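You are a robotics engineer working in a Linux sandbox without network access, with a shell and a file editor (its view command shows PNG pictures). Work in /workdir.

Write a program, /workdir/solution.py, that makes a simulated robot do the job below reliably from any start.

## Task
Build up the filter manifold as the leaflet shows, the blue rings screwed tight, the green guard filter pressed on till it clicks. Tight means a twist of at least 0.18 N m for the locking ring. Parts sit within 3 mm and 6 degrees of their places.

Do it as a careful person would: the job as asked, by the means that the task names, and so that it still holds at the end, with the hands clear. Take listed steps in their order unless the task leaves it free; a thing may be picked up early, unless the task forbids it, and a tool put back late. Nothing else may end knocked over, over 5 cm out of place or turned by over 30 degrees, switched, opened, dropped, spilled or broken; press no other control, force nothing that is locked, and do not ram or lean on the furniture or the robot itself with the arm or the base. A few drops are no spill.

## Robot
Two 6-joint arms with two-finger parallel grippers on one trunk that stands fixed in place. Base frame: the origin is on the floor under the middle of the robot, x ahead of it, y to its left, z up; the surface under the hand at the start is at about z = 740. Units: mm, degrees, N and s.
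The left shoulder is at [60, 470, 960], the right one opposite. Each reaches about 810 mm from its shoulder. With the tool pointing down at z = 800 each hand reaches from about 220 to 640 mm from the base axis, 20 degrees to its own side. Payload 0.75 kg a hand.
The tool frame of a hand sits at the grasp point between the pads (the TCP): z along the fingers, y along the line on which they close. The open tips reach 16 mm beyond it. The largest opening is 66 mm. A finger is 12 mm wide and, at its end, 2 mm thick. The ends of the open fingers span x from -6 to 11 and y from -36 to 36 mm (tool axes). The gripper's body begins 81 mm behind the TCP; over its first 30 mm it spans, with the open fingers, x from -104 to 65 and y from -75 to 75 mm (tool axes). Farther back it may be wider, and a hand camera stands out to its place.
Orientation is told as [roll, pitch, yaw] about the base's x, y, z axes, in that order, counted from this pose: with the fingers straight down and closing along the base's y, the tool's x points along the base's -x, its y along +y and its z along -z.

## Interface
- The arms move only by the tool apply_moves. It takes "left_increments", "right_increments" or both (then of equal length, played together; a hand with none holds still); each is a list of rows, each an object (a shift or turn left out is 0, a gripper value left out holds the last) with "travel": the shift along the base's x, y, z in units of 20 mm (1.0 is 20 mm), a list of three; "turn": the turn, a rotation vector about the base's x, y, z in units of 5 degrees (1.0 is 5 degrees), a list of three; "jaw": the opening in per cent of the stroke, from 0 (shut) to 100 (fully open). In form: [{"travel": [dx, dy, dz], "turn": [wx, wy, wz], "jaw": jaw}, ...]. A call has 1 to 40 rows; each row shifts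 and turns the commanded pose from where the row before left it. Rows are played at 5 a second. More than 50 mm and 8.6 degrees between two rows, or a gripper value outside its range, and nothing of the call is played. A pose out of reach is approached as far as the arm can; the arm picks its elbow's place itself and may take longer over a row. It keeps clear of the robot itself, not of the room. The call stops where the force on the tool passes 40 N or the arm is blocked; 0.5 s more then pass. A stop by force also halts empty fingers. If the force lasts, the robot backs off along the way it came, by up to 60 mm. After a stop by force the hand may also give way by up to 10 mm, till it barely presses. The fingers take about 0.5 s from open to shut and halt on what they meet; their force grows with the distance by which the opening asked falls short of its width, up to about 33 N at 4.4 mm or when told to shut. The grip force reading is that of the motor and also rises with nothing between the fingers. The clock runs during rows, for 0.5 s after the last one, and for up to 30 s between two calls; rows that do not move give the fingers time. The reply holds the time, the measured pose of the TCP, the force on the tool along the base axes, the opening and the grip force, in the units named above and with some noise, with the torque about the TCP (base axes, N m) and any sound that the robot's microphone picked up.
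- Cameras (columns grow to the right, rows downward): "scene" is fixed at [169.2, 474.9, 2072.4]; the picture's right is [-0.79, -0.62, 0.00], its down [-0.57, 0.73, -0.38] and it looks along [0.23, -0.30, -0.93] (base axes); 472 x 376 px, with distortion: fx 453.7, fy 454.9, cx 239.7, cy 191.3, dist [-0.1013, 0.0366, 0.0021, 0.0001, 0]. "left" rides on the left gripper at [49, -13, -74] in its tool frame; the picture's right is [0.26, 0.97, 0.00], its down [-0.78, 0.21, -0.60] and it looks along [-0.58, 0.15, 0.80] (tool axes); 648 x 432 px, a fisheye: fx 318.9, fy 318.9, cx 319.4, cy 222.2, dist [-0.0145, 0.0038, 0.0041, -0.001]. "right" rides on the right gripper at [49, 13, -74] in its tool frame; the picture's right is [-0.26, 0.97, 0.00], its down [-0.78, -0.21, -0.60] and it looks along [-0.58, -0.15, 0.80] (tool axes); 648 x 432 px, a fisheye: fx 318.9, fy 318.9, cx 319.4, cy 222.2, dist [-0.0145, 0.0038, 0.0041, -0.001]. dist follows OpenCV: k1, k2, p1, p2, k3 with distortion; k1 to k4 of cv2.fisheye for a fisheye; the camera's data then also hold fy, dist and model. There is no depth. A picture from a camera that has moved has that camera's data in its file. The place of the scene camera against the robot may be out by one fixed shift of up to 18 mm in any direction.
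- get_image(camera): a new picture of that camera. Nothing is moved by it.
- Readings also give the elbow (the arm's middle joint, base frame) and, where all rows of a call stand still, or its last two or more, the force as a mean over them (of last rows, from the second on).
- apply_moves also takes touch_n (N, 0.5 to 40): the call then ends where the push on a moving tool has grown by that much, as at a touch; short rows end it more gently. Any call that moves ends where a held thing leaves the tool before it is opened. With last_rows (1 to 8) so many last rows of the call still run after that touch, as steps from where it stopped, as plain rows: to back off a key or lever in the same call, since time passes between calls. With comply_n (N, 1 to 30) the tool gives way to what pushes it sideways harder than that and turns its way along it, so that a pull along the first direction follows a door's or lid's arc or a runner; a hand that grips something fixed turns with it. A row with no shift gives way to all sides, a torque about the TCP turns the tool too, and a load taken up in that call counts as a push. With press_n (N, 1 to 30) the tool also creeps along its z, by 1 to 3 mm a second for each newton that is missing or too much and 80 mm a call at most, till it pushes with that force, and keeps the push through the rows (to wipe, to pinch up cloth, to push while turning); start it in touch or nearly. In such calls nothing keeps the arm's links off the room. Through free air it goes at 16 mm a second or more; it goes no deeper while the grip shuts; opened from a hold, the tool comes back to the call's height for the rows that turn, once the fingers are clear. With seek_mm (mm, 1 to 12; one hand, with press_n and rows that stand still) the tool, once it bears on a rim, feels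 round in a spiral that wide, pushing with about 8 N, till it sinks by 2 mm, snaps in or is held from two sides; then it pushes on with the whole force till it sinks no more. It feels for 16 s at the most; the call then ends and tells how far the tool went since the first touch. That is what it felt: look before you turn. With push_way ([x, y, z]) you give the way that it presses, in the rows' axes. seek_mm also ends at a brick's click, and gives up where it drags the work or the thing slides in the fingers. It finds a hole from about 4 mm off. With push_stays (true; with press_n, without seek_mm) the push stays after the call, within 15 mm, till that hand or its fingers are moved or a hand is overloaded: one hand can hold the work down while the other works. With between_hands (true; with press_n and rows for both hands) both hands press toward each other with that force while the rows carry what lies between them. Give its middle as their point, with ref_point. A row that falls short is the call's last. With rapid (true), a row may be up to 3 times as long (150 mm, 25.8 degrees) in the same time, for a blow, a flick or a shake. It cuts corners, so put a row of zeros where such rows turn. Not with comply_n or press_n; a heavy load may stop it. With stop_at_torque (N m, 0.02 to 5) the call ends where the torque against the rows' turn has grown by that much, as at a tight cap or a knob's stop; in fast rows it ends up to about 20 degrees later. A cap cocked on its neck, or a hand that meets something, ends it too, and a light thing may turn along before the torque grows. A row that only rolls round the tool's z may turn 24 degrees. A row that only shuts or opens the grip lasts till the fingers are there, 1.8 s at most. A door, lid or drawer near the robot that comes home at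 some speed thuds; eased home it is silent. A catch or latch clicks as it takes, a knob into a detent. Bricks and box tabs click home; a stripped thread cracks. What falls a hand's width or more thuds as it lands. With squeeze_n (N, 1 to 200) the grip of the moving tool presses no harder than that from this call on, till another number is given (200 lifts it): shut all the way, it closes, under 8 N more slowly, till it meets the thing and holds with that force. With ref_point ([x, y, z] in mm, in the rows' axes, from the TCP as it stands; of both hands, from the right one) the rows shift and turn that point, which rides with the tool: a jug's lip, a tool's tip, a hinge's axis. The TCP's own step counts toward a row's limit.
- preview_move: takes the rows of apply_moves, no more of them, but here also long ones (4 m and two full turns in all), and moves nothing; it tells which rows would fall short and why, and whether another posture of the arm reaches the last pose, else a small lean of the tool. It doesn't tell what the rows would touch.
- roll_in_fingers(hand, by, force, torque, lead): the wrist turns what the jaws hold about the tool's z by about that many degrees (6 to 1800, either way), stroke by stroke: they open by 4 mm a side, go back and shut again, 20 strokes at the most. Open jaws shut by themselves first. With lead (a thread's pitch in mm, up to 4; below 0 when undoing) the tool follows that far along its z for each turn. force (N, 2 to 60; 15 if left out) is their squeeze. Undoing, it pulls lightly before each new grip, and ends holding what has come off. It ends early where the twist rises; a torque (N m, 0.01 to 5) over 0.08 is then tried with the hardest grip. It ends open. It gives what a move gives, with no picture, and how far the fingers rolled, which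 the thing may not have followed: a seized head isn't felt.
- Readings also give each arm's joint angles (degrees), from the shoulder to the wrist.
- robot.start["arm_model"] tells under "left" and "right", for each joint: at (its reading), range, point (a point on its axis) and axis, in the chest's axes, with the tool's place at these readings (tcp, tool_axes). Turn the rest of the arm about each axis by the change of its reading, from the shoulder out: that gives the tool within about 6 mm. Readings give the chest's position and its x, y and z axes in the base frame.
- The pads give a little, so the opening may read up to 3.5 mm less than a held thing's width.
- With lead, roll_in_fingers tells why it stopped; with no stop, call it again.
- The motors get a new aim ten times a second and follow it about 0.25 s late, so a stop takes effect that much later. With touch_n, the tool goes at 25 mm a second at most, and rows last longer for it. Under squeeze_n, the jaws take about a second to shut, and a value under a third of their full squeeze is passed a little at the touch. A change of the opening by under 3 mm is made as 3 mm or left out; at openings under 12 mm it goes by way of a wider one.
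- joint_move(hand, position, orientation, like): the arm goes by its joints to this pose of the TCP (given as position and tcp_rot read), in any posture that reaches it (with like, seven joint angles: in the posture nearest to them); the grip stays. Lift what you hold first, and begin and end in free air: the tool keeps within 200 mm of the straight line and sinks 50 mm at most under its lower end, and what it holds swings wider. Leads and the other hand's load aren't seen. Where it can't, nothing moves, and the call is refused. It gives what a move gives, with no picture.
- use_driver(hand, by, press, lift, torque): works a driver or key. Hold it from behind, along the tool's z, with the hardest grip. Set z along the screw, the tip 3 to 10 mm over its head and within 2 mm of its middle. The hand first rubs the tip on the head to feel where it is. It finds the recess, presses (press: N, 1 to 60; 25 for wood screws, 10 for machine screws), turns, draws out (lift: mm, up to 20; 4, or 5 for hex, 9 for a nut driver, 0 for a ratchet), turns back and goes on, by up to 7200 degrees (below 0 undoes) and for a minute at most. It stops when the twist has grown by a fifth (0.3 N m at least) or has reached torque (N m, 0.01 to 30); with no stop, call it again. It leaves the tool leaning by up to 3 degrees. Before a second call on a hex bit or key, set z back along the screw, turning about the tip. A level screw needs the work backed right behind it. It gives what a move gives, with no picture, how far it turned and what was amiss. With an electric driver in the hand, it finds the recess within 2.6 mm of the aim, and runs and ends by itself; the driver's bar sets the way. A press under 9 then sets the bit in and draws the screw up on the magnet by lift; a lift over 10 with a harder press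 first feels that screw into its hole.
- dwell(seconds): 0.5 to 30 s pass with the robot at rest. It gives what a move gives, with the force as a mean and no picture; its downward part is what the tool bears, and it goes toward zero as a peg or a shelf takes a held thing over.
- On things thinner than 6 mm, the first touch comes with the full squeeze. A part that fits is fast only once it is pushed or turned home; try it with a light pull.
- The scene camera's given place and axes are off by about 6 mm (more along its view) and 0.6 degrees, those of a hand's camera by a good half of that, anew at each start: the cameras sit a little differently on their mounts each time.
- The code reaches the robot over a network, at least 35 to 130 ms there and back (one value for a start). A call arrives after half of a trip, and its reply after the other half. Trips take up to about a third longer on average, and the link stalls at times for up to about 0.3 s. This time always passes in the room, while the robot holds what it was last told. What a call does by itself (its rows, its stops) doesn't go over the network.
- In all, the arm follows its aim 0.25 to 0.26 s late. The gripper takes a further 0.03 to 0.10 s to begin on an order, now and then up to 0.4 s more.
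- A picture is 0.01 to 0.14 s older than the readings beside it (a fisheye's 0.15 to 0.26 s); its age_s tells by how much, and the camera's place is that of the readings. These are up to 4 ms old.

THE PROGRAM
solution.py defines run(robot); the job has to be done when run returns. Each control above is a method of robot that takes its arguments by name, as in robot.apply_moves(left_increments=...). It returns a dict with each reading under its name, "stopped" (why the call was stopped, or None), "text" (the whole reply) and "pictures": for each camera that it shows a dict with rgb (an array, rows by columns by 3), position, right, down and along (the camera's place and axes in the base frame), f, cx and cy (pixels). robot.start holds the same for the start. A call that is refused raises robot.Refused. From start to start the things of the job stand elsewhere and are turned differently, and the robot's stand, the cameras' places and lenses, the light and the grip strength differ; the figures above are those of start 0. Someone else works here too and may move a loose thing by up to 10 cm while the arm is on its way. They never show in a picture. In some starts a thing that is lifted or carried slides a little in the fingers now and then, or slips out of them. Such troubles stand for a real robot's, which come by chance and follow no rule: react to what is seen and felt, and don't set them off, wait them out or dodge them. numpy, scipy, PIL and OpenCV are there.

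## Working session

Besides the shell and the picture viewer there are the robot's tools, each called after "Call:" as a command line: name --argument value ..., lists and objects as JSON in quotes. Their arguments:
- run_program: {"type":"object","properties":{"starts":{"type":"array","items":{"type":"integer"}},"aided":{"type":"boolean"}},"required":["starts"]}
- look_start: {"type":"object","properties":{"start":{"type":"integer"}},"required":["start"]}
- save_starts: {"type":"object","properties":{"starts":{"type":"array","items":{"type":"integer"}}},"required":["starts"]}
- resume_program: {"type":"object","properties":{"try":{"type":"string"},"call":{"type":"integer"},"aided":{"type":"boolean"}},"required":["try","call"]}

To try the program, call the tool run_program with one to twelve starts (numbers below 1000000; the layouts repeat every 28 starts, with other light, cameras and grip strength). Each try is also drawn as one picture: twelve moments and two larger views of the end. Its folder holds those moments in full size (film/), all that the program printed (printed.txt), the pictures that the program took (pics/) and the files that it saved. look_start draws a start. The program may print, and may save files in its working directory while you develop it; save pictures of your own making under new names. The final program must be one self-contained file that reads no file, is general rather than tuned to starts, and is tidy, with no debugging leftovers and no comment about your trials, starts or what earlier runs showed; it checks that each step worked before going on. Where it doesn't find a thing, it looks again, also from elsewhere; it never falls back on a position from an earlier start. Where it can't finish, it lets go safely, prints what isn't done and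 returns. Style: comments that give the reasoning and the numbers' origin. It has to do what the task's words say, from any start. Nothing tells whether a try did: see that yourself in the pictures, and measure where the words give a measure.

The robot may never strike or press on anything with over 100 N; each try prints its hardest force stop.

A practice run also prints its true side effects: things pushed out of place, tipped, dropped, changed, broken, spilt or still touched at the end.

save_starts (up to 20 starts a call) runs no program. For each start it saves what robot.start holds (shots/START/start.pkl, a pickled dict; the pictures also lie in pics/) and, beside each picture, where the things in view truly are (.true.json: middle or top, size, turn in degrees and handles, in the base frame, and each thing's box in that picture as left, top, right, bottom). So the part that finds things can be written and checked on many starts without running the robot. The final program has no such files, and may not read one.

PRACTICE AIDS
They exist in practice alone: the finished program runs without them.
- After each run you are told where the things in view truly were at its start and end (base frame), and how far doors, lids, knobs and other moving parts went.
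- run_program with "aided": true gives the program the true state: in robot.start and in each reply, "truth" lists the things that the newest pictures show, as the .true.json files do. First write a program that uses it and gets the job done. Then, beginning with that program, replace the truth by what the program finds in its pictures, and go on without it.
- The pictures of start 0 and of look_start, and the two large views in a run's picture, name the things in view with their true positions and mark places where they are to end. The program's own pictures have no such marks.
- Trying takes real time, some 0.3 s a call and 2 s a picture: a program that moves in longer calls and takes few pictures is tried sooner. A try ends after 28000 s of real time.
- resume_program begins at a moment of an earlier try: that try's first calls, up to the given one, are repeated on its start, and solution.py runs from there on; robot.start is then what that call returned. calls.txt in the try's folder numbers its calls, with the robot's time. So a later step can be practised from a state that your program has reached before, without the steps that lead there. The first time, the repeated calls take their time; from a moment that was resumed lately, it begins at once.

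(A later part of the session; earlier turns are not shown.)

```bash
cd /workdir; cat dev/src/50_plan.py dev/src/80_ring.py
```

```text
# ----------------------------------------------------------------------------- planning

TIPS = np.array([3.0, 0, 16])  # the middle between the fingertips (tool frame)
PINCH = TIPS - (0, 0, 5)  # where parts are held
SLANTS = np.arange(-172.5, 181, 7.5) * DEG
TURNS, FINE_TURNS = np.arange(0, 360, 15) * DEG, np.arange(0, 360, 5) * DEG
HOVER = 65.0  # from this far back the hand camera shows a part whole, clear of the fingers
CRAMPED = 1.5  # mm of room, beyond what is asked to spare, that are too few for the wide opening

# Where each part is taken: the height of the pinch on its outline, its width there, the most that
# the fingers may slant against its axis when it is fitted, the squeeze (N; 200 is the hardest
# grip) and by how much pads and part give under that. A bung goes oval under more than a light grip.
Grip = collections.namedtuple("Grip", "height width slant squeeze give", defaults=(200, 2))
GRIPS = {"guard": Grip(24.5, 43.6, 38 * DEG), "bung": Grip(24, 42, 38 * DEG, 8, 4),
         "head": Grip(48, 49.8, 46 * DEG), "frit": Grip(6.5, 35.8, 38 * DEG),
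         "funnel": Grip(45, 42.6, 46 * DEG), "ring": Grip(10, 58.2, 46 * DEG),
         "unit": Grip(67.8, 58.2, 46 * DEG), "lid": Grip(19, 13.4, 46 * DEG)}

# The gripper's body as seen by the other hand (tool frame): rails, the two cameras, the wrist.
BODY = [((-32, 32), (-75, 75), (-115, -81)), ((-107, -30), (-26, 26), (-140, -85)),
        ((30, 68), (-32, 32), (-110, -70)), ((-38, 38), (-42, 42), (-230, -115))]
ROBOT = [box((-230, 182), (-600, 600), (760, 835)), box((-40, 135), (395, 545), (835, 990)),
         box((-40, 135), (-545, -395), (835, 990))]


def opening(kind, cramped=False):
    return min(66.0, GRIPS[kind].width + (9 if cramped else 18))


@functools.lru_cache(None)
def hand_points(width):
    """Points on the hand, and the extra room (mm) that each asks for: more far from the tips."""
    points = []
    for z in (16.1, 10, 3, -5, -14, -24, -34, -44, -52, -66):
        x0, x1, y0, y1 = (np.interp(-z, -FINGER[[0, 1, 3, 4], 0], FINGER[[0, 1, 3, 4], k]) for k in range(1, 5))
        across = np.linspace(x0, x1, int((x1 - x0) / 11) + 2)
        points += [box(across, side * (width / 2 + np.array([y0, y1])), [z]) for side in (-1, 1)]
    for solid in BODY:
        grid = box(*(np.linspace(low, high, int((high - low) / 24) + 2) for low, high in solid))
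        points.append(grid[np.isclose(grid[..., None], solid).any((1, 2))])
    points = np.vstack(points)
    return points, np.interp(-points[:, 2], (0, 70), (0, 7))


def room(X, spare, obstacles, most=30.0, floor=TABLE - 4):
    """The least gap between each set of points (..., n, 3) and the bench or the obstacles.

    The bench counts as 4 mm lower, as its height is well known and touching it does no harm."""
    flat = X.reshape(-1, 3)
    x, y, z = columns = np.ascontiguousarray(flat.T, np.float32)
    gaps, least, greatest = flat[:, 2] - floor, columns.min(1), columns.max(1)
    for obstacle in obstacles:
        skin = obstacle.skin
        low, high = np.float32(skin.min(0) - most - 8), np.float32(skin.max(0) + most + 8)
        if (low < greatest).all() and (high > least).all():
            near = np.flatnonzero((z < high[2]) & (x > low[0]) & (x < high[0]) & (y > low[1]) & (y < high[1]))
            gaps[near] = np.minimum(gaps[near], obstacle.gap(flat[near]))
    return np.minimum((gaps.reshape(X.shape[:-1]) - spare).min(-1), most)


def hand_room(p, R, width, obstacles, load=None, care=1.0, most=30.0):
    """The gap round the hand in these poses, with the points of a load (tool frame)."""
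    points, spare = hand_points(round(width))
    spare = care * spare
    if load is not None:
        points, spare = np.vstack([points, load]), np.r_[spare, np.zeros(len(load))]
    return room(p[..., None, :] + points @ np.swapaxes(R, -1, -2), spare, obstacles, most)


def strain(q):
    """How awkward a posture is: near the joints' ends, or far from those of the calibration."""
    margin = np.minimum(q - LOWEST, HIGHEST - q) / DEG
    return ((np.maximum(0, 1 - margin / 14) ** 2).sum(-1) * 2
            + (q[..., 3] / (70 * DEG)) ** 2 + (q[..., 5] / (120 * DEG)) ** 2)


def gap_cost(gap):
    return np.where(gap > 0.5, 24 / (np.abs(gap) + 1) ** 1.3 - 0.4, np.inf)


def pose_costs(arm, p, R, kind, obstacles, rise=45.0):
    """What it costs to handle a part in these tool poses; infinite where the hand can't get in and out.

    The open hand comes and goes along its fingers, the laden one from `rise` mm above. Where
    it is cramped, a narrower opening and less room to spare will do, at a price."""
    back = R[..., 2]
    ways = np.stack([p, p - HOVER * back, p + UP * rise, p - 0.4 * HOVER * back, p + UP * rise / 2])
    costs = strain(arm.joints(ways[:3], np.stack([R] * 3))).max(0) + 4 * (1 + back[..., 2]) ** 2
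    good = np.isfinite(costs) & (back[..., 2] < -np.cos(63 * DEG))
    costs[~good] = np.inf
    if good.any():
        ways, R = ways[:, good], R[good]
        gap = hand_room(ways, R, opening(kind), obstacles, most=14).min(0)
        extra, cramped = gap_cost(gap), (gap > -9) & (gap <= CRAMPED)
        if cramped.any():
            gap = hand_room(ways[:, cramped], R[cramped], opening(kind, True), obstacles, care=0.4, most=10).min(0)
            extra[cramped] = 7 + gap_cost(gap)
        costs[good] += extra
    return costs


def jaw_for(p, R, kind, obstacles):
    return opening(kind, hand_room(np.array([p, p - 0.4 * HOVER * R[:, 2]]), np.array([R, R]), opening(kind),
                                   obstacles).min() <= CRAMPED)


def grasp_axes(axis, slant=SLANTS[:, None], turn=TURNS):
    """Tool axes that pinch a thing across its axis, slanted against it and turned about it."""
    return frame_of(axis) @ about(2, turn) @ about(1, -slant) @ DOWN


def grasp_place(thing, R, height=None):
    return thing.at(height or GRIPS[thing.kind].height) - R @ PINCH


def grasp_costs(arm, thing, obstacles, rise=45.0, turns=TURNS):
    """Costs by slant and turn."""
    R = grasp_axes(thing.axis, turn=turns)
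    return pose_costs(arm, grasp_place(thing, R), R, thing.kind, obstacles, rise)


def best_stroke(costs):
    """(cost, first index, steps) of the best clockwise sweep through these costs by turn."""
    return min((costs[np.arange(first - steps, first + 1)].max() + 30 / steps, first, steps)
               for first in range(len(TURNS)) for steps in range(1, 9))


def hand_blocks(p, R):
    """An open hand as an obstacle for the other."""
    return [Block(p + corners @ R.T)
            for corners in [box(*solid) for solid in BODY] + [block.corners for block in finger_blocks(66)]]


def route(arm, goal, width, obstacles, load=None):
    """Joint waypoints to the goal: straight if that is clear, else with the shoulder raised between."""
    best, most = None, -np.inf
    ends = np.array([arm.q, goal])
    at_ends = hand_room(*arm.tool(ends), width, obstacles, load)
    for first, second in sorted(itertools.product((0, 7, 14, 24, 36), repeat=2), key=sum):
        way = np.array([ends[0], *(ends - np.outer((first, second), np.eye(6)[1]) * DEG), ends[1]])
        q = np.vstack([np.linspace(a, b, int(np.abs(b - a).max() / (2.5 * DEG)) + 2)
                       for a, b in zip(way, way[1:])])
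        p, R = arm.tool(q)
        # The arm cuts corners and trails by up to 20 mm; near the ends there may be less room.
        wanted = np.minimum(22, (at_ends - 1 + 0.15 * np.linalg.norm(p[:, None] - p[[0, -1]], axis=2)).min(1))
        margin = (hand_room(p, R, width, obstacles, load) - wanted).min()
        if margin > most:
            best, most = [b for a, b in zip(way, way[1:]) if np.abs(b - a).max() > 1e-6], margin
        if margin >= 0:
            break
    if most < -12:
        raise Trouble("no clear way for the %s arm" % arm.side)
    return best or [goal]


def vantage(arm, point, distance, obstacles, shunned=(), load=None):
    """(cost, joints) of the best pose to see the point from, unlike the shunned eyes."""
    R = about(2, TURNS) @ about(1, -np.arange(-15, 50, 10)[:, None] * DEG) @ DOWN
    way = R @ unit(np.array([0, 0, 80.0]) - arm.lens)  # just below the fingertips in the picture
    eye = point - way * distance
    p = eye - R @ arm.lens
    q = arm.joints(p, R)
    costs = np.nan_to_num(strain(q) + 0.4 * np.abs(q - arm.q).sum(-1), nan=np.inf)
    for other in shunned:
        costs += 6 * np.maximum(0, 1 - angle(way, unit(point - other)) / (40 * DEG))
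    good = np.isfinite(costs)
    if good.any():
        sight = point - way[good][:, None] * np.arange(45, distance, 8)[:, None]
        costs[good] += (np.where(hand_room(p[good], R[good], 66, obstacles, load) > 18, 0, np.inf)
                        + 0.3 * np.maximum(0, 18 - room(sight, 0, obstacles)))
    best = np.unravel_index(costs.argmin(), costs.shape)
    return costs[best], q[best]
# ----------------------------------------------------------------------------- the locking ring

# The head turns freely in its bung, so a ring can be run down on the manifold but not tightened
# there, and both hands don't reach every port. So the filter is lifted out by its ring, the
# other hand holds its head against the twist, and it is set back.
THREAD = 4.2  # mm that the ring goes down, in two turns (measured in pictures)
TWIST = 0.38  # N m as read; friction adds up to 0.1, so this is well over the 0.18 asked for

# Where the hands meet when the left one has the ring (the right one mirrors it): the ring's
# middle, and the heading and tilt of the filter, which stays upright enough to keep its frit.
MEETING, MEETING_HEADING, MEETING_TILT = (400, 120, 1100), 60 * DEG, 42 * DEG
HOLDER_HEIGHT, HOLDER_SLANT = 47.0, 103 * DEG  # on the head's plain barrel, from a little below


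def orbit(arm, thing, R, turns):
    """Joints that pinch the thing with the tool's axes R turned about it by each of these angles."""
    R = spin(np.multiply.outer(turns, thing.axis)) @ R
    return arm.joints(grasp_place(thing, R), R, slack=8 * DEG)


def plan_strokes(bench, thing, slants):
    """The arm, its tool's axes at the start and the angle of the longest easy stroke round a ring."""
    offers = []
    for arm in bench.arms:
        costs = grasp_costs(arm, thing, bench.obstacles(thing), 60)
        offers += [(cost + (SLANTS[i] / (30 * DEG)) ** 2, arm, grasp_axes(thing.axis, SLANTS[i], TURNS[first]),
                    steps * TURNS[1]) for i in slants for cost, first, steps in [best_stroke(costs[i])]]
    cost, *stroke = min(offers, key=lambda offer: offer[0])
    note('STROKES', stroke[0].side, 'slant %.0f' % (angle(stroke[1][:, 2], -UP) / DEG), stroke[2] / DEG, cost)  #D
    if not np.isfinite(cost):
        raise Trouble("no hand can turn this ring")
    return stroke


def stroke(arm, ring, way):
    """Close the fingers on the ring, turn it through these joints and let go."""
    steer(arm, PINCH, ring.at(GRIPS["ring"].height), 1.5, dip=2.5)
    grip(arm, 0)
    note(' stroke', rel(arm, arm.at(PINCH) - ring.at(10)), arm.width, end='')  #D
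    if arm.width < GRIPS["ring"].width - 3:
        let_go(arm, 66)
        raise Trouble("the fingers missed the ring")
    # Pressed down with 10 N, the head sticks in its bung more than the ring does on the head.
    arm.follow([(q, 14) for q in way[1:]], rest=False, force=10)
    note('', rel(arm, arm.at(PINCH) - ring.at(10)), rel(arm, np.array(arm.reply[arm.side + '_contact_force'])))  #D
    let_go(arm, 66)


def thread_taken(bench, stack, view):
    """How far the ring has gone down, measured against the funnel that it is centred on."""
    funnel, ring = stack[-2:]
    locate(ring, [view], bench.things(ring), LEANS[:1], NEAR - UP * 3, spread=(2.5, 2.5, 3), tilt=0.04)
    funnel.foot, funnel.axis = np.r_[ring.foot[:2], funnel.foot[2]], UP
    locate(funnel, [view], bench.things(funnel), LEANS[:1], box((-1, 0, 1), (-1, 0, 1), (-3, -1.5, 0, 1.5, 3)),
           spread=(1, 1, 2), tilt=0.04)
    note('GONE', SEATS["ring"].rise - (ring.foot - funnel.foot) @ funnel.axis, ring.score, funnel.score, ring.foot, funnel.foot); shot(bench, view, stack, 'run_down')  #D
    if min(ring.score, funnel.score) < 0.38:
        bench.doubt(ring)
        raise Trouble("the ring has not stayed on its funnel")
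    return SEATS["ring"].rise - (ring.foot - funnel.foot) @ funnel.axis


def run_down(bench, stack):
    """Screw the ring down on the manifold till the picture shows it well on the thread."""
    ring = stack[-1]
    bench.scene = ring.middle
    arm, R, sweep = plan_strokes(bench, ring, np.flatnonzero(np.abs(SLANTS) < GRIPS["ring"].slant))
    turns = np.linspace(0, -sweep, int(sweep / (14 * DEG)) + 1)
    for total in (720, 360):
        reach_for(bench, arm, ring, R)
        upright, lowest = Thing.around("ring", ring.middle), seat_on(stack[:-1], "ring").foot[2] - THREAD
        for count in range(int(np.ceil(total * DEG / sweep - 0.01))):
            way = orbit(arm, upright, R, turns)
            if count:
                arm.follow([(q, 18) for q in way[-2::-1]])
            stroke(arm, upright, way)
            upright.foot[2] = max(upright.foot[2] - THREAD * sweep / (720 * DEG), lowest)
        back_off(arm)
        if thread_taken(bench, stack, bench.look(arm)) > 0.6 * THREAD:
            stack[2:] = [Thing("unit", stack[-2].foot - UP * SHAPES["head"].top)]
            bench.units += 1
            return
    raise Trouble("the ring did not take on its thread")


def holder_pose(filter_):
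    R = grasp_axes(filter_.axis, HOLDER_SLANT, 0.0)
    return grasp_place(filter_, R, HOLDER_HEIGHT), R


def present(bench, arm):
    """Hold the filter out to the other hand; gives the angle through which this one can turn there."""
    axis = about(2, arm.sign * MEETING_HEADING) @ about(1, MEETING_TILT) @ UP
    goal = Thing("unit", np.multiply(MEETING, (1, arm.sign, 1)) - axis * 66, axis)
    p, R = carry_poses(arm, goal)
    gaps = hand_room(p, R, 66, bench.obstacles() + hand_blocks(*holder_pose(goal)))
    costs = np.where(gaps > -2, np.nan_to_num(strain(arm.joints(p, R)), nan=np.inf) + 24 / (np.abs(gaps + 2) + 1) ** 1.3,
                     np.inf)
    cost, first, steps = best_stroke(costs)
    note('MEET', TURNS[first] / DEG, steps, cost, gaps[first], gaps[first - steps])  #D
    if not np.isfinite(cost):
        raise Trouble("the hands can't meet with the ring held so")
    bench.travel(arm, arm.joints(p[first], R[first]))
    inspect(bench, arm)
    return min(steps, 5) * TURNS[1]


def take_head(bench, holder, filter_):
    """Close the free hand on the head of the filter that the other one holds out."""
    p, R = holder_pose(filter_)
    way = route(holder, holder.joints(p - HOVER * R[:, 2], R, slack=8 * DEG), 66, bench.obstacles() + [filter_])
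    holder.follow([(q, 40) for q in way], 66)
    for back, reach in ((20, 9), (0, 3)):
        view = bench.look(holder)
        was = filter_.copy()  #D
        line = np.linspace(-reach, reach, 9)
        found = locate(filter_, [view], (), LEANS[:1], box(line, line, line), spread=[reach / 2] * 3, tilt=0.03)
        note('holder sees', filter_.foot - was.foot, found); shot(bench, view, [filter_], 'holder')  #D
        if found < 0.4:
            raise Trouble("the filter does not hang whole from its ring")
        p, R = holder_pose(filter_)
        glide(holder, p - back * R[:, 2], R, step=7)
    for _ in range(3):
        if np.abs((holder.tool()[0] - p) @ R).max() > 1.8:
            glide(holder, p, R, step=5)
    grip(holder, 0)
    note('holder shut', (holder.tool()[0] - p) @ R, holder.width)  #D
    if abs(holder.width - GRIPS["head"].width) > 3.5:
        raise Trouble("the second hand did not get the head")


def twist(arm, holder, sweep):
    """Turn the ring against the held head, stroke by stroke, till both wrists feel the twist."""
    filter_, (p, R) = carried(arm), arm.tool()
    turns = spin(np.multiply.outer(np.arange(0, -sweep - 1e-6, -5 * DEG), filter_.axis))
    way = arm.joints(filter_.foot + turns @ (p - filter_.foot), turns @ R, slack=8 * DEG)
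    way = way[np.isfinite(way).all(1)]
    for _ in range(int(720 * DEG / sweep)):
        at_rest = np.array(arm.reply[holder.side + "_ft_torque"])
        for q in way[1:]:
            arm.follow([(q, 10)], rest=False)
            felt = arm.reply[arm.side + "_ft_torque"] @ filter_.axis
            held = (at_rest - arm.reply[holder.side + "_ft_torque"]) @ filter_.axis
            print('[%.2f %.2f]' % (felt, held), end='')  #D
            if felt > TWIST and held > 0.6 * TWIST:
                return
        load = arm.load
        let_go(arm, 66)
        arm.follow([(q, 14) for q in way[-2::-3]] + [(way[0], 14)])
        grip(arm, 0)
        note('regrip', arm.width)  #D
        if arm.width > GRIPS["unit"].width - 3:
            arm.load = load
        else:
            raise Trouble("the fingers missed the ring")
    raise Trouble("the ring does not come tight")


def check_lift(bench, arm, stack, view):
    """See that the ring has brought the funnel up with it, and so the head."""
    parts = list(stack)
    for kind in UNIT[:3]:
        parts.append(seat_on(parts, kind))
    filter_ = carried(arm)
    ring = Thing("ring", filter_.at(GRIPS["unit"].height - GRIPS["ring"].height), filter_.axis)
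    stayed, came = (fit(funnel, [view], [ring], spread=(2, 2, 2), tilt=0.03) for funnel in
                    (parts[-1].copy(), Thing("funnel", filter_.at(SHAPES["head"].top), filter_.axis)))
    note('LIFT', stayed, came)  #D
    if stayed > max(0.5, came + 0.1):
        stack[:], arm.load = parts, ring.copy()
        hold(arm, ring)
        bench.units -= 1
        raise Trouble("the ring came up alone")


def tighten(bench, stack):
    filter_ = stack[2]
    bench.scene = filter_.middle
    arm, R, _ = plan_strokes(bench, filter_, np.flatnonzero(np.abs(SLANTS) < GRIPS["unit"].slant))
    holder = bench.arms[arm is bench.arms[0]]
    bench.loose.append(stack.pop())
    check_lift(bench, arm, stack, pick(bench, arm, filter_, R))
    shift(arm, UP * 15)
    sweep = present(bench, arm)
    try:
        take_head(bench, holder, carried(arm))
        twist(arm, holder, sweep)
        filter_.tight = True
        arm.aim(arm.q, 8)
    finally:
        let_go(holder, 66)
        back_off(holder)
        holder.follow([(posture(holder, *REST), 40)])
    inspect(bench, arm)
    deliver(bench, arm, stack)
```

```bash
cd /workdir; cat dev/src/75_parts.py dev/src/77_moves.py
```

```text
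# ----------------------------------------------------------------------------- moving parts

LIFT = 45.0  # mm that a part is raised before it is carried, enough to draw a head out of its bung
ABOVE = 38.0  # from this high above a stack the camera sees its top past the part in the fingers
LEANS = spin([(0, 0, 0)] + [tilt * about(2, heading)[:, 0] for tilt in np.radians([7, 14, 24])
                            for heading in np.radians(range(0, 360, 45))])
NEAR = box(np.arange(-4.5, 5, 1.5), np.arange(-4.5, 5, 1.5), (-4, -2, 0, 2, 4, 7, 10))


def spot(thing, view, others, reach):
    """Fit a thing that rests within `reach` mm of where it is thought to."""
    turns = about(2, np.radians([0] if abs(thing.axis[2]) > 0.99 else [-12, -6, 0, 6, 12]))
    return locate(thing, [view], others, turns, level_grid(reach, reach / 9),
                  spread=(reach / 2, reach / 2, 0.6), tilt=(0.02, 0.02, 0.15))


def inspect(bench, arm):
    """Measure how the part sits in the fingers, where it may have slid or swung; gives the picture."""
    view, R, thing = bench.look(arm), arm.tool()[1], carried(arm)
    for most, reach in ((12, 6), (90, 12)):
        swings = spin(np.radians(range(-most, most + 1, 6))[:, None] * R[:, 1])
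        locate(thing, [view], (), swings, level_grid(reach, 1.5)[:, [0, 2, 1]] @ R.T, arm.at(PINCH),
               spread=(3, 0.5, 3), tilt=(0.02, 0.15, 0.02), frame=R)
        if thing.score > 0.6:
            break
    note('inspect', (thing.at(GRIPS[thing.kind].height) - arm.at(PINCH)) @ R, 'deg %.1f' % (angle(thing.axis, carried(arm).axis) / DEG), thing.score, 'w', arm.width)  #D
    if thing.score > 0.3:
        hold(arm, thing)
    return view


def reach_for(bench, arm, thing, R):
    """Look at the thing from just behind the grasp, then bring the open fingers round it."""
    was, obstacles = thing.copy(), bench.obstacles(thing)
    jaw = jaw_for(grasp_place(thing, R), R, thing.kind, obstacles)
    bench.travel(arm, arm.joints(grasp_place(thing, R) - HOVER * R[:, 2], R, slack=4 * DEG), jaw=jaw)
    view = bench.look(arm)
    found = spot(thing, view, bench.things(thing), 9)
    note('hover', thing.middle - was.middle, 'deg %.1f' % (angle(thing.axis, was.axis) / DEG), found); shot(bench, view, [thing], thing.kind + '_hover')  #D
    if found < 0.38:
        bench.doubt(thing)
        raise Trouble("the %s is not where it was" % thing.kind)
    R = spin(np.cross(was.axis, thing.axis)) @ R
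    if hand_room(grasp_place(thing, R), R, jaw, obstacles, care=0) < -1.5:
        raise Trouble("the %s has moved up to something" % thing.kind)
    glide(arm, grasp_place(thing, R) - 8 * R[:, 2] + 4 * UP, R, step=10, rest=False)
    steer(arm, PINCH, thing.at(GRIPS[thing.kind].height) + UP * 0.5, 1.5)
    return jaw


def pick(bench, arm, thing, R):
    """Take a loose part and lift it clear; gives a picture of it in the fingers."""
    hand = GRIPS[thing.kind]
    jaw = reach_for(bench, arm, thing, R)
    grip(arm, 0, hand.squeeze)
    note('shut', rel(arm, arm.at(PINCH) - thing.at(hand.height)), arm.width)  #D
    bench.loose.remove(thing)
    if not -hand.give - 3 < arm.width - hand.width < 3:
        let_go(arm, jaw)
        raise Trouble("the fingers did not get the %s right" % thing.kind)
    lift = max([LIFT] + [stack[-1].skin[:, 2].max() - thing.foot[2] + 15 for stack in bench.under(thing)])
    arm.load, thing.tries = thing, 0
    hold(arm, thing.copy())
    thing.foot[1] -= thing.at(hand.height)[1]  # the fingers have drawn it to their middle
    shift(arm, UP * lift)
    view = inspect(bench, arm)
    shot(bench, view, [carried(arm)], thing.kind + '_held')  #D
    return view


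def carry_poses(arm, goal):
    """Tool poses, by turn, that put the part in the fingers where the goal is."""
    across = unit(np.cross([0, 1.0, 0], arm.load.axis))
    R = frame_of(goal.axis) @ about(2, TURNS) @ np.array([across, np.cross(arm.load.axis, across), arm.load.axis])
    return goal.foot - R @ arm.load.foot, R


def bring(bench, arm, goal, height):
    """Carry the part to so high above the goal, with the hand turned as suits there.

    Gives the opening that there is room for."""
    p, R = carry_poses(arm, goal)
    costs = pose_costs(arm, grasp_place(goal, R), R, goal.kind, bench.obstacles(), height)
    if not np.isfinite(costs.min()):
        raise Trouble("the %s can't be put there as it is held" % goal.kind)
    best = costs.argmin()
    bench.travel(arm, arm.joints(p[best] + UP * height, R[best], slack=8 * DEG))
    return jaw_for(grasp_place(goal, R[best]), R[best], goal.kind, bench.obstacles())


def line_up(arm, goal, height):
    """Set the part parallel to the goal and so high above it, leaving the joints sliding down."""
    R = spin(np.cross(carried(arm).axis, goal.axis)) @ arm.tool()[1]
    glide(arm, goal.foot + UP * height - R @ arm.load.foot, R, step=5, rest=False)


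def put_down(bench, arm, goal):
    """Leave the part on the bench, to be taken in another way or by the other hand."""
    jaw = bring(bench, arm, goal, LIFT)
    inspect(bench, arm)
    line_up(arm, goal, 15)
    sink(arm, arm.load.foot, goal.foot - UP * 3, 1)
    thing = arm.load
    thing.foot = let_go(arm, jaw).foot * (1, 1, 0) + UP * goal.foot[2]
    thing.axis = goal.axis
    back_off(arm)
    view = bench.look(arm)
    found = spot(thing, view, bench.things(), 18)
    note('left', thing.foot - goal.foot, found); shot(bench, view, [thing], thing.kind + '_down')  #D
    if found < 0.45:
        raise Trouble("the %s did not stay where it was put" % goal.kind)
    bench.loose.append(thing)


def sight(bench, stack, kind, views, hiding):
    """Take the place of what a part is to go on from pictures in which the part shows too: so
    the arm's own error, up to 3 mm, drops out. Gives whether it is there."""
    base = footing(stack, kind)
    trial, others = Thing.around(base.kind, base.middle), bench.things(base) + hiding
    options = dict(spread=(1.5, 1.5, 0.7), tilt=0.01 if len(stack) > 2 else 0.001, reaches=(5, 3, 2))
    fit(trial, views, others, **options)
    if trial.seen >= 80:  # enough shows to tell whether the fit has caught a rim's inner edge for its outer
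        locate(trial, views, others, LEANS[:1], box(*[np.arange(-3, 3.1)] * 2, (-1.5, 0, 1.5)), **options)
    note(' sight', base.kind, trial.middle - base.middle, 'deg %.1f' % (angle(trial.axis, UP) / DEG), trial.score, trial.seen)  #D
    if trial.score > 0.35 and trial.seen >= 30:  # a short arc doesn't tell a place
        for thing in stack[2:]:
            if thing is not base:
                thing.move(trial.middle - base.middle)
        base.foot, base.axis = trial.foot, trial.axis
    return trial.score > 0.25 or trial.seen < 60


def enter(bench, arm, stack, free):
    """From above the stack, get the part over the rim and home; gives whether it went.

    A part that stands on the rim would swing in the fingers if it were slid about, so it is
    rather tried afresh, aimed a little nearer or farther: the camera is least sure of that."""
    kind, view = arm.load.kind, inspect(bench, arm)
    there = sight(bench, stack, kind, [view], [carried(arm)])
    shot(bench, view, [carried(arm)] + stack, kind + '_over')  #D
    if not there and arm.load.tries == 1:
        bench.unchecked.append(stack)
        return False
    goal, foot = seat_on(stack, kind), arm.load.foot
    # The ring's bore is wide; what has to find the funnel is the lip, 11.5 mm up inside it.
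    mouth = stack[-1].at(stack[-1].shape.top - 11.5) if kind == "ring" else goal.at(free)
    mouth += (1.5, 0, -1.5)[arm.load.tries % 3] * unit(view.axes[:, 2] * (1, 1, 0))
    line_up(arm, Thing(kind, mouth, goal.axis), 24 if kind == "ring" else 16)
    steer(arm, foot, mouth + UP * 2.5, 0.8, dip=4 if free > 5 else 2.5)
    print(' >', end='')  #D
    if free < 5:  # too shallow to be felt; the picture afterwards tells
        sink(arm, foot, goal.foot - UP * (kind != "frit"), 1, stride=3)
        return True
    if sink(arm, foot, mouth - UP * 5, 3) > 1.5:
        return False
    print(' >', end='')  #D
    arm.sounds = []
    sink(arm, foot, goal.foot - UP * 1.5, 3, stride=9, guided=True)
    print(' >', end='')  #D
    if kind == "guard":  # it clicks at 12 to 24 N, and from 26 N on it slides in the fingers
        for force in range(8, 29, 4):
            if "snap" not in arm.sounds:
                press(arm, foot, np.r_[arm.at(foot)[:2], goal.foot[2]], force)
    note('end', rel(arm, arm.at(foot) - goal.foot), set(arm.sounds))  #D
    return "snap" in arm.sounds if kind == "guard" else arm.at(foot)[2] < goal.foot[2] + min(free / 2, 8)


def tamp(arm, bung):
    """Press a bung home with the fingertips either side of its bore. It seats at 6 to 10 N."""
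    R, top = arm.tool()[1], bung.at(bung.shape.top)
    glide(arm, top + UP * 22 - R @ TIPS, R)
    grip(arm, 24)
    steer(arm, TIPS, top + UP * 8, 1.5, dip=6)
    print(' >', end='')  #D
    sink(arm, TIPS, top - UP * 2, 1)
    print(' >', end='')  #D
    arm.sounds = []  #D
    for force in (8, 15):
        press(arm, TIPS, np.r_[arm.at(TIPS)[:2], top[2] - 1], force)
    note('tamped', rel(arm, arm.at(TIPS) - top), set(arm.sounds))  #D
    arm.aim(arm.q, 8)


def holds_frit(head, views):
    """An empty recess has a frit's outline too, but it is no brighter than the rim round it,
    whereas a frit is 1.2 to 1.5 times as bright."""
    circle = about(2, TURNS)[..., 0]
    middle, rim = (np.concatenate([view.brightness(head.at(head.shape.top) + radius * circle) for view in views])
                   for radius in (12, 22.3))
    return min(len(middle), len(rim)) > 0 and np.median(middle) > 1.12 * np.median(rim)


def misfit(bench, stack, thing, views):
    """Measure a part and what it sits on in the same pictures. Gives how far off it is, as a share
    of what is let pass: a little less than the 3 mm and 6 degrees of the task, and less still
    for a frit, which leans by 5 degrees when it lies on the rim of its recess."""
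    sight(bench, stack, thing.kind, views, [thing])
    goal = seat_on(stack, thing.kind)
    thing.foot, thing.axis = goal.foot, goal.axis
    locate(thing, views, bench.things(thing), LEANS, NEAR, spread=(2.5, 2.5, 3), tilt=0.06)
    if thing.kind == "frit" and not holds_frit(stack[-1], views):
        thing.score = 0.0
    off, lean = thing.middle - goal.middle, angle(thing.axis, goal.axis) / DEG
    note('PLACED', thing.kind, off, 'deg %.1f' % lean, thing.score, thing.seen, len(views)); shot(bench, views[-1], stack + [thing], thing.kind + '_placed')  #D
    return max(np.linalg.norm(off[:2]) / 2.6, off[2] / (4 if thing.kind == "ring" else 2.6),
               lean / (3.5 if thing.kind == "frit" else 5), 0.38 / (thing.score + 1e-3))


def judge(bench, stack, thing, views):
    """Add the part to the stack if it sits right; a doubt is settled from more sides.

    A part that sits askew counts as loose, one that isn't there as missing."""
    for attempt in range(3):
        if misfit(bench, stack, thing, views) < (2 if thing.kind == "guard" else 1):  # that one has clicked
            if thing.kind in ("guard", "bung"):  # these sit fast, so their true place is the seat's
                thing.foot, thing.axis = seat_on(stack, thing.kind).foot, UP
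            stack.append(thing)
            return True
        if attempt < 2:
            bench.loose.append(thing)  # the arm has to keep clear of it
            views += bench.views_from([seat_on(stack, thing.kind).middle], 150, views)
            bench.loose.remove(thing)
    if thing.score > 0.38:
        bench.loose.append(thing)
    return False


def mount(bench, arm, stack):
    """Fit the part in the fingers on the stack, let go, and look whether it sits right."""
    thing = arm.load
    free = stack[-1].shape.top - SEATS[thing.kind].rise  # this high above its seat it is clear
    jaw = bring(bench, arm, seat_on(stack, thing.kind), free + ABOVE)
    if not enter(bench, arm, stack, free):
        arm.aim(arm.q, 8)
        shift(arm, UP * (seat_on(stack, thing.kind).foot[2] + free + ABOVE - carried(arm).foot[2]), 6)
        inspect(bench, arm)
        raise Trouble("the %s did not go home" % thing.kind)
    thing.foot, thing.axis = (left := let_go(arm, jaw)).foot, left.axis
    if thing.kind == "bung":
        tamp(arm, seat_on(stack, "bung"))
    back_off(arm, jaw)
    if not judge(bench, stack, thing, [bench.look(arm)]):
        raise Trouble("the %s does not sit right" % thing.kind)


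def check_stack(bench, stack):
    """Look whether all that was built on this seat is still there, and whether a missing part has
    come to lie on it. What sits on a faulty part is loose as well."""
    bench.unchecked = [other for other in bench.unchecked if other is not stack]
    parts, views = stack[1:], []
    for _ in range(2):
        views += bench.views_from([stack[-1].at(stack[-1].shape.top / 2 - 8 * len(parts))], 140 + 15 * len(parts), views)
    if not views:
        return
    for level, thing in enumerate(parts, 1):
        trial = thing.copy()
        # A part that hardly shows lies well under the next one.
        if misfit(bench, stack[:level], trial, views) > 1 and trial.seen > 60 * len(views):
            del stack[level:]
            bench.solids += parts[level:]  # the arm has to keep clear of them
            sits = judge(bench, stack, thing, views)
            del bench.solids[len(bench.solids) - len(parts[level:]):]
            if not sits:
                bench.loose += [upper for upper in parts[level:] if locate(
                    upper, views, bench.things(), LEANS, level_grid(12, 2), tilt=0.06) > 0.38]
                return
            stack += parts[level:]
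    for kind in bench.missing():
        if SEATS[kind].on == stack[-1].kind and kind != "guard":
            thing = seat_on(stack, kind)
            misfit(bench, stack, thing, views)
            if thing.score > SURE and judge(bench, stack, thing, views):
                return
# ----------------------------------------------------------------------------- choosing moves

EASY = 12.0  # plain moves cost 1 to 8

# A part in a hand or on the bench, with what it costs the arm to take it, by slant and turn.
Start = collections.namedtuple("Start", "arm thing costs")


def starts_of(bench, thing, obstacles):
    return [Start(arm, thing, grasp_costs(arm, thing, obstacles, turns=FINE_TURNS)) for arm in bench.arms]


def free_spots(bench, size, obstacles):
    """Places with room to leave a part, well in from the bench's edge: some between the arms, some
    on each one's side."""
    grid = box(np.arange(250, 620, 20), np.arange(-420, 421, 20), [TABLE + 40])
    grid = grid[(grid - bench.origin) @ bench.frame[:, 0] > BENCH_X[0] + size + 10]
    gaps = room(np.stack([grid, grid - UP * 36], 1), 0, obstacles, 90, floor=0)
    tall = room(grid[:, None] + UP * 110, 0, obstacles, 110, floor=0)
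    merit = np.where(gaps > size + 6, np.minimum(gaps - size, 35) + 0.3 * tall, -np.inf)
    merit, spots = merit - 0.12 * np.abs(grid[:, 1]) - 0.05 * np.abs(grid[:, 0] - 330), []
    for low, high, count in ((-180, 180, 5), (140, 420, 2), (-420, -140, 2)):
        for _ in range(count):
            offered = np.where((grid[:, 1] >= low) & (grid[:, 1] <= high), merit, -np.inf)
            if np.isfinite(offered.max()):
                spots.append(grid[offered.argmax()] * (1, 1, 0) + UP * TABLE)
                merit[np.linalg.norm((grid - spots[-1])[:, :2], axis=1) < 70] = -np.inf
    return spots


def seat_ends(bench, kind, stacks, obstacles):
    """(arm, stack, cost by slant) of fitting such a part on each stack.

    Below 0 a slant puts the camera over the part, which then hides its seat."""
    limit = np.where(np.abs(SLANTS) < GRIPS[kind].slant,
                     ((SLANTS - 8 * DEG) / np.where(SLANTS < 8 * DEG, 11 * DEG, 25 * DEG)) ** 2, np.inf)
    return [(arm, stack, limit + grasp_costs(arm, seat_on(stack, kind), obstacles,
                                             stack[-1].shape.top - SEATS[kind].rise + ABOVE).min(1))
            for stack in stacks for arm in bench.arms]


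def best_move(starts, ends):
    """(cost, start, slant's index, end): a grasp keeps its slant, so that has to suit both ends."""
    return min(((total.min(), start, total.argmin(), end) for start in starts for arm, end, onward in ends
                if arm is start.arm for total in [start.costs.min(1) + onward]),
               key=lambda move: move[0], default=(np.inf,) * 4)


def plan_move(bench, starts, stacks, obstacles, direct=True):
    """The best next move that gets a part to one of the stacks: the start, the slant's index, and
    the stack or a pose on the bench. Where no grasp suits both ends or no arm reaches both, the
    part is left on the bench between, once or more: first standing is tried, then lying."""
    kind, halts = starts[0].thing.kind, []
    shape, ends = SHAPES[kind], seat_ends(bench, kind, stacks, obstacles)
    skipped, hardship = 0 if direct else len(ends), min(start.costs.min() for start in starts)
    flat = [tilt for tilt in shape.safe_rests if np.sin(tilt) < 0.1][:1 if kind == "frit" else 2]
    for level, tilts in enumerate([flat, [tilt for tilt in shape.safe_rests if np.sin(tilt) > 0.1], [], [], []]):
        cost, start, slant, end = best_move(starts, ends[skipped:])
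        if cost < hardship + EASY * (level + 1) or level == 4:
            break
        for spot, (axis, height) in itertools.product(free_spots(bench, shape.size, obstacles),
                                                      shape.poses(tilts, 30 * DEG)):
            pose = Thing.around(kind, spot + UP * height, axis)
            halts.append((pose, {arm: grasp_costs(arm, pose, obstacles).min(1) for arm in bench.arms}))
        onwards = [min((costs[arm] + onward).min() for arm, _, onward in ends) for _, costs in halts]
        ends += [(arm, pose, costs[arm] + onward + 8) for (pose, costs), onward in zip(halts, onwards)
                 for arm in bench.arms if np.isfinite(onward)]
    if not np.isfinite(cost):
        raise Trouble("no hand can take a %s to its place" % kind)
    note('PLAN', kind, start[0].side, start[1].middle, 'slant %.0f' % (SLANTS[slant] / DEG), 'cost %.1f' % cost, 'level', level, *((end.middle, end.axis) if isinstance(end, Thing) else (end[0].foot,)))  #D
    return start, slant, end


def deliver(bench, arm, end):
    arm.load.tries += 1
    bench.scene = (end if isinstance(end, Thing) else end[0]).foot
    (put_down if isinstance(end, Thing) else mount)(bench, arm, end)


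def move(bench, start, slant, end):
    arm, thing, costs = start
    bench.scene = thing.middle
    pick(bench, arm, thing, grasp_axes(thing.axis, SLANTS[slant], FINE_TURNS[costs[slant].argmin()]))
    deliver(bench, arm, end)


def fetch(bench, kind):
    """Move a loose part of this kind to its seat, or a step nearer to it."""
    stacks = bench.wanting(kind)
    starts = sum((starts_of(bench, thing, bench.obstacles(thing)) for thing in bench.loose if thing.kind == kind), [])
    cost, *direct = best_move(starts, seat_ends(bench, kind, stacks, bench.obstacles()))
    if cost < EASY:
        note('PLAN', kind, direct[0].arm.side, direct[0].thing.middle, 'slant %.0f' % (SLANTS[direct[1]] / DEG), 'cost %.1f' % cost, direct[2][0].foot)  #D
        return move(bench, *direct)
    thing = min(starts, key=lambda start: start.costs.min()).thing
    move(bench, *plan_move(bench, [start for start in starts if start.thing is thing], stacks, bench.obstacles(thing)))


def built_up(bench, kind):
    """The stacks for this kind as they will be when it is due."""
    stacks = [[stack[0]] for stack in (bench.stacks[3:] if kind == "guard" else bench.stacks[:3])]
    for stack, name in itertools.product(stacks, STEPS[1:STEPS.index("head" if kind == "unit" else kind)]):
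        stack.append(seat_on(stack, name))
        if name == "ring":
            stack[2:] = [Thing("unit", stack[2].foot)]
    return stacks


def take_off(bench, thing):
    """Take a part that lies askew on a stack: to be fitted anew if a seat is ready, else to the bench."""
    stacks, obstacles = bench.wanting(thing.kind, thing), bench.obstacles(thing)
    starts = starts_of(bench, thing, bench.obstacles(thing, *sum(bench.under(thing), [])[-1:]))
    move(bench, *plan_move(bench, starts, stacks or built_up(bench, thing.kind), obstacles, direct=bool(stacks)))


def carry_on(bench, arm):
    """Find a way on for the part that a trouble has left in the fingers; after three tries, a new grasp."""
    thing, stacks = arm.load, bench.wanting(arm.load.kind)
    likeness = (UP @ about(1, -SLANTS) @ DOWN) @ thing.axis
    start = Start(arm, thing, np.where(likeness == likeness.max(), 0, np.inf)[:, None])
    deliver(bench, arm, plan_move(bench, [start], stacks or built_up(bench, thing.kind), bench.obstacles(),
                                  direct=bool(stacks) and thing.tries < 3)[2])


def make_way(bench, thing, step):
    """Move a part that stands by the manifold away from it, if what is built there will shut it in."""
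    thing.weigh_at = len(STEPS)
    stacks = built_up(bench, thing.kind)
    built = sum(stacks, []) + [seat_on(stack, thing.kind) for stack in stacks]
    built.append(seat_on(bench.stacks[3][:1], "guard"))
    if min(other.gap(thing.middle) for other in built) > 110:
        return
    gone = [other for other in bench.loose if other.kind in STEPS[:STEPS.index(thing.kind)]]
    later = min(start.costs.min() for start in starts_of(bench, thing, bench.obstacles(thing, *gone) + built))
    starts = starts_of(bench, thing, bench.obstacles(thing))
    now = min(start.costs.min() for start in starts)
    note('WAY', thing.kind, thing.middle, now, later)  #D
    if later > max(EASY, now + 5):
        move(bench, *plan_move(bench, starts, stacks, bench.obstacles(thing) + sum(stacks, []), direct=False))
    elif later > EASY:
        thing.weigh_at = step + 1  # it may come free when its neighbours have gone
```

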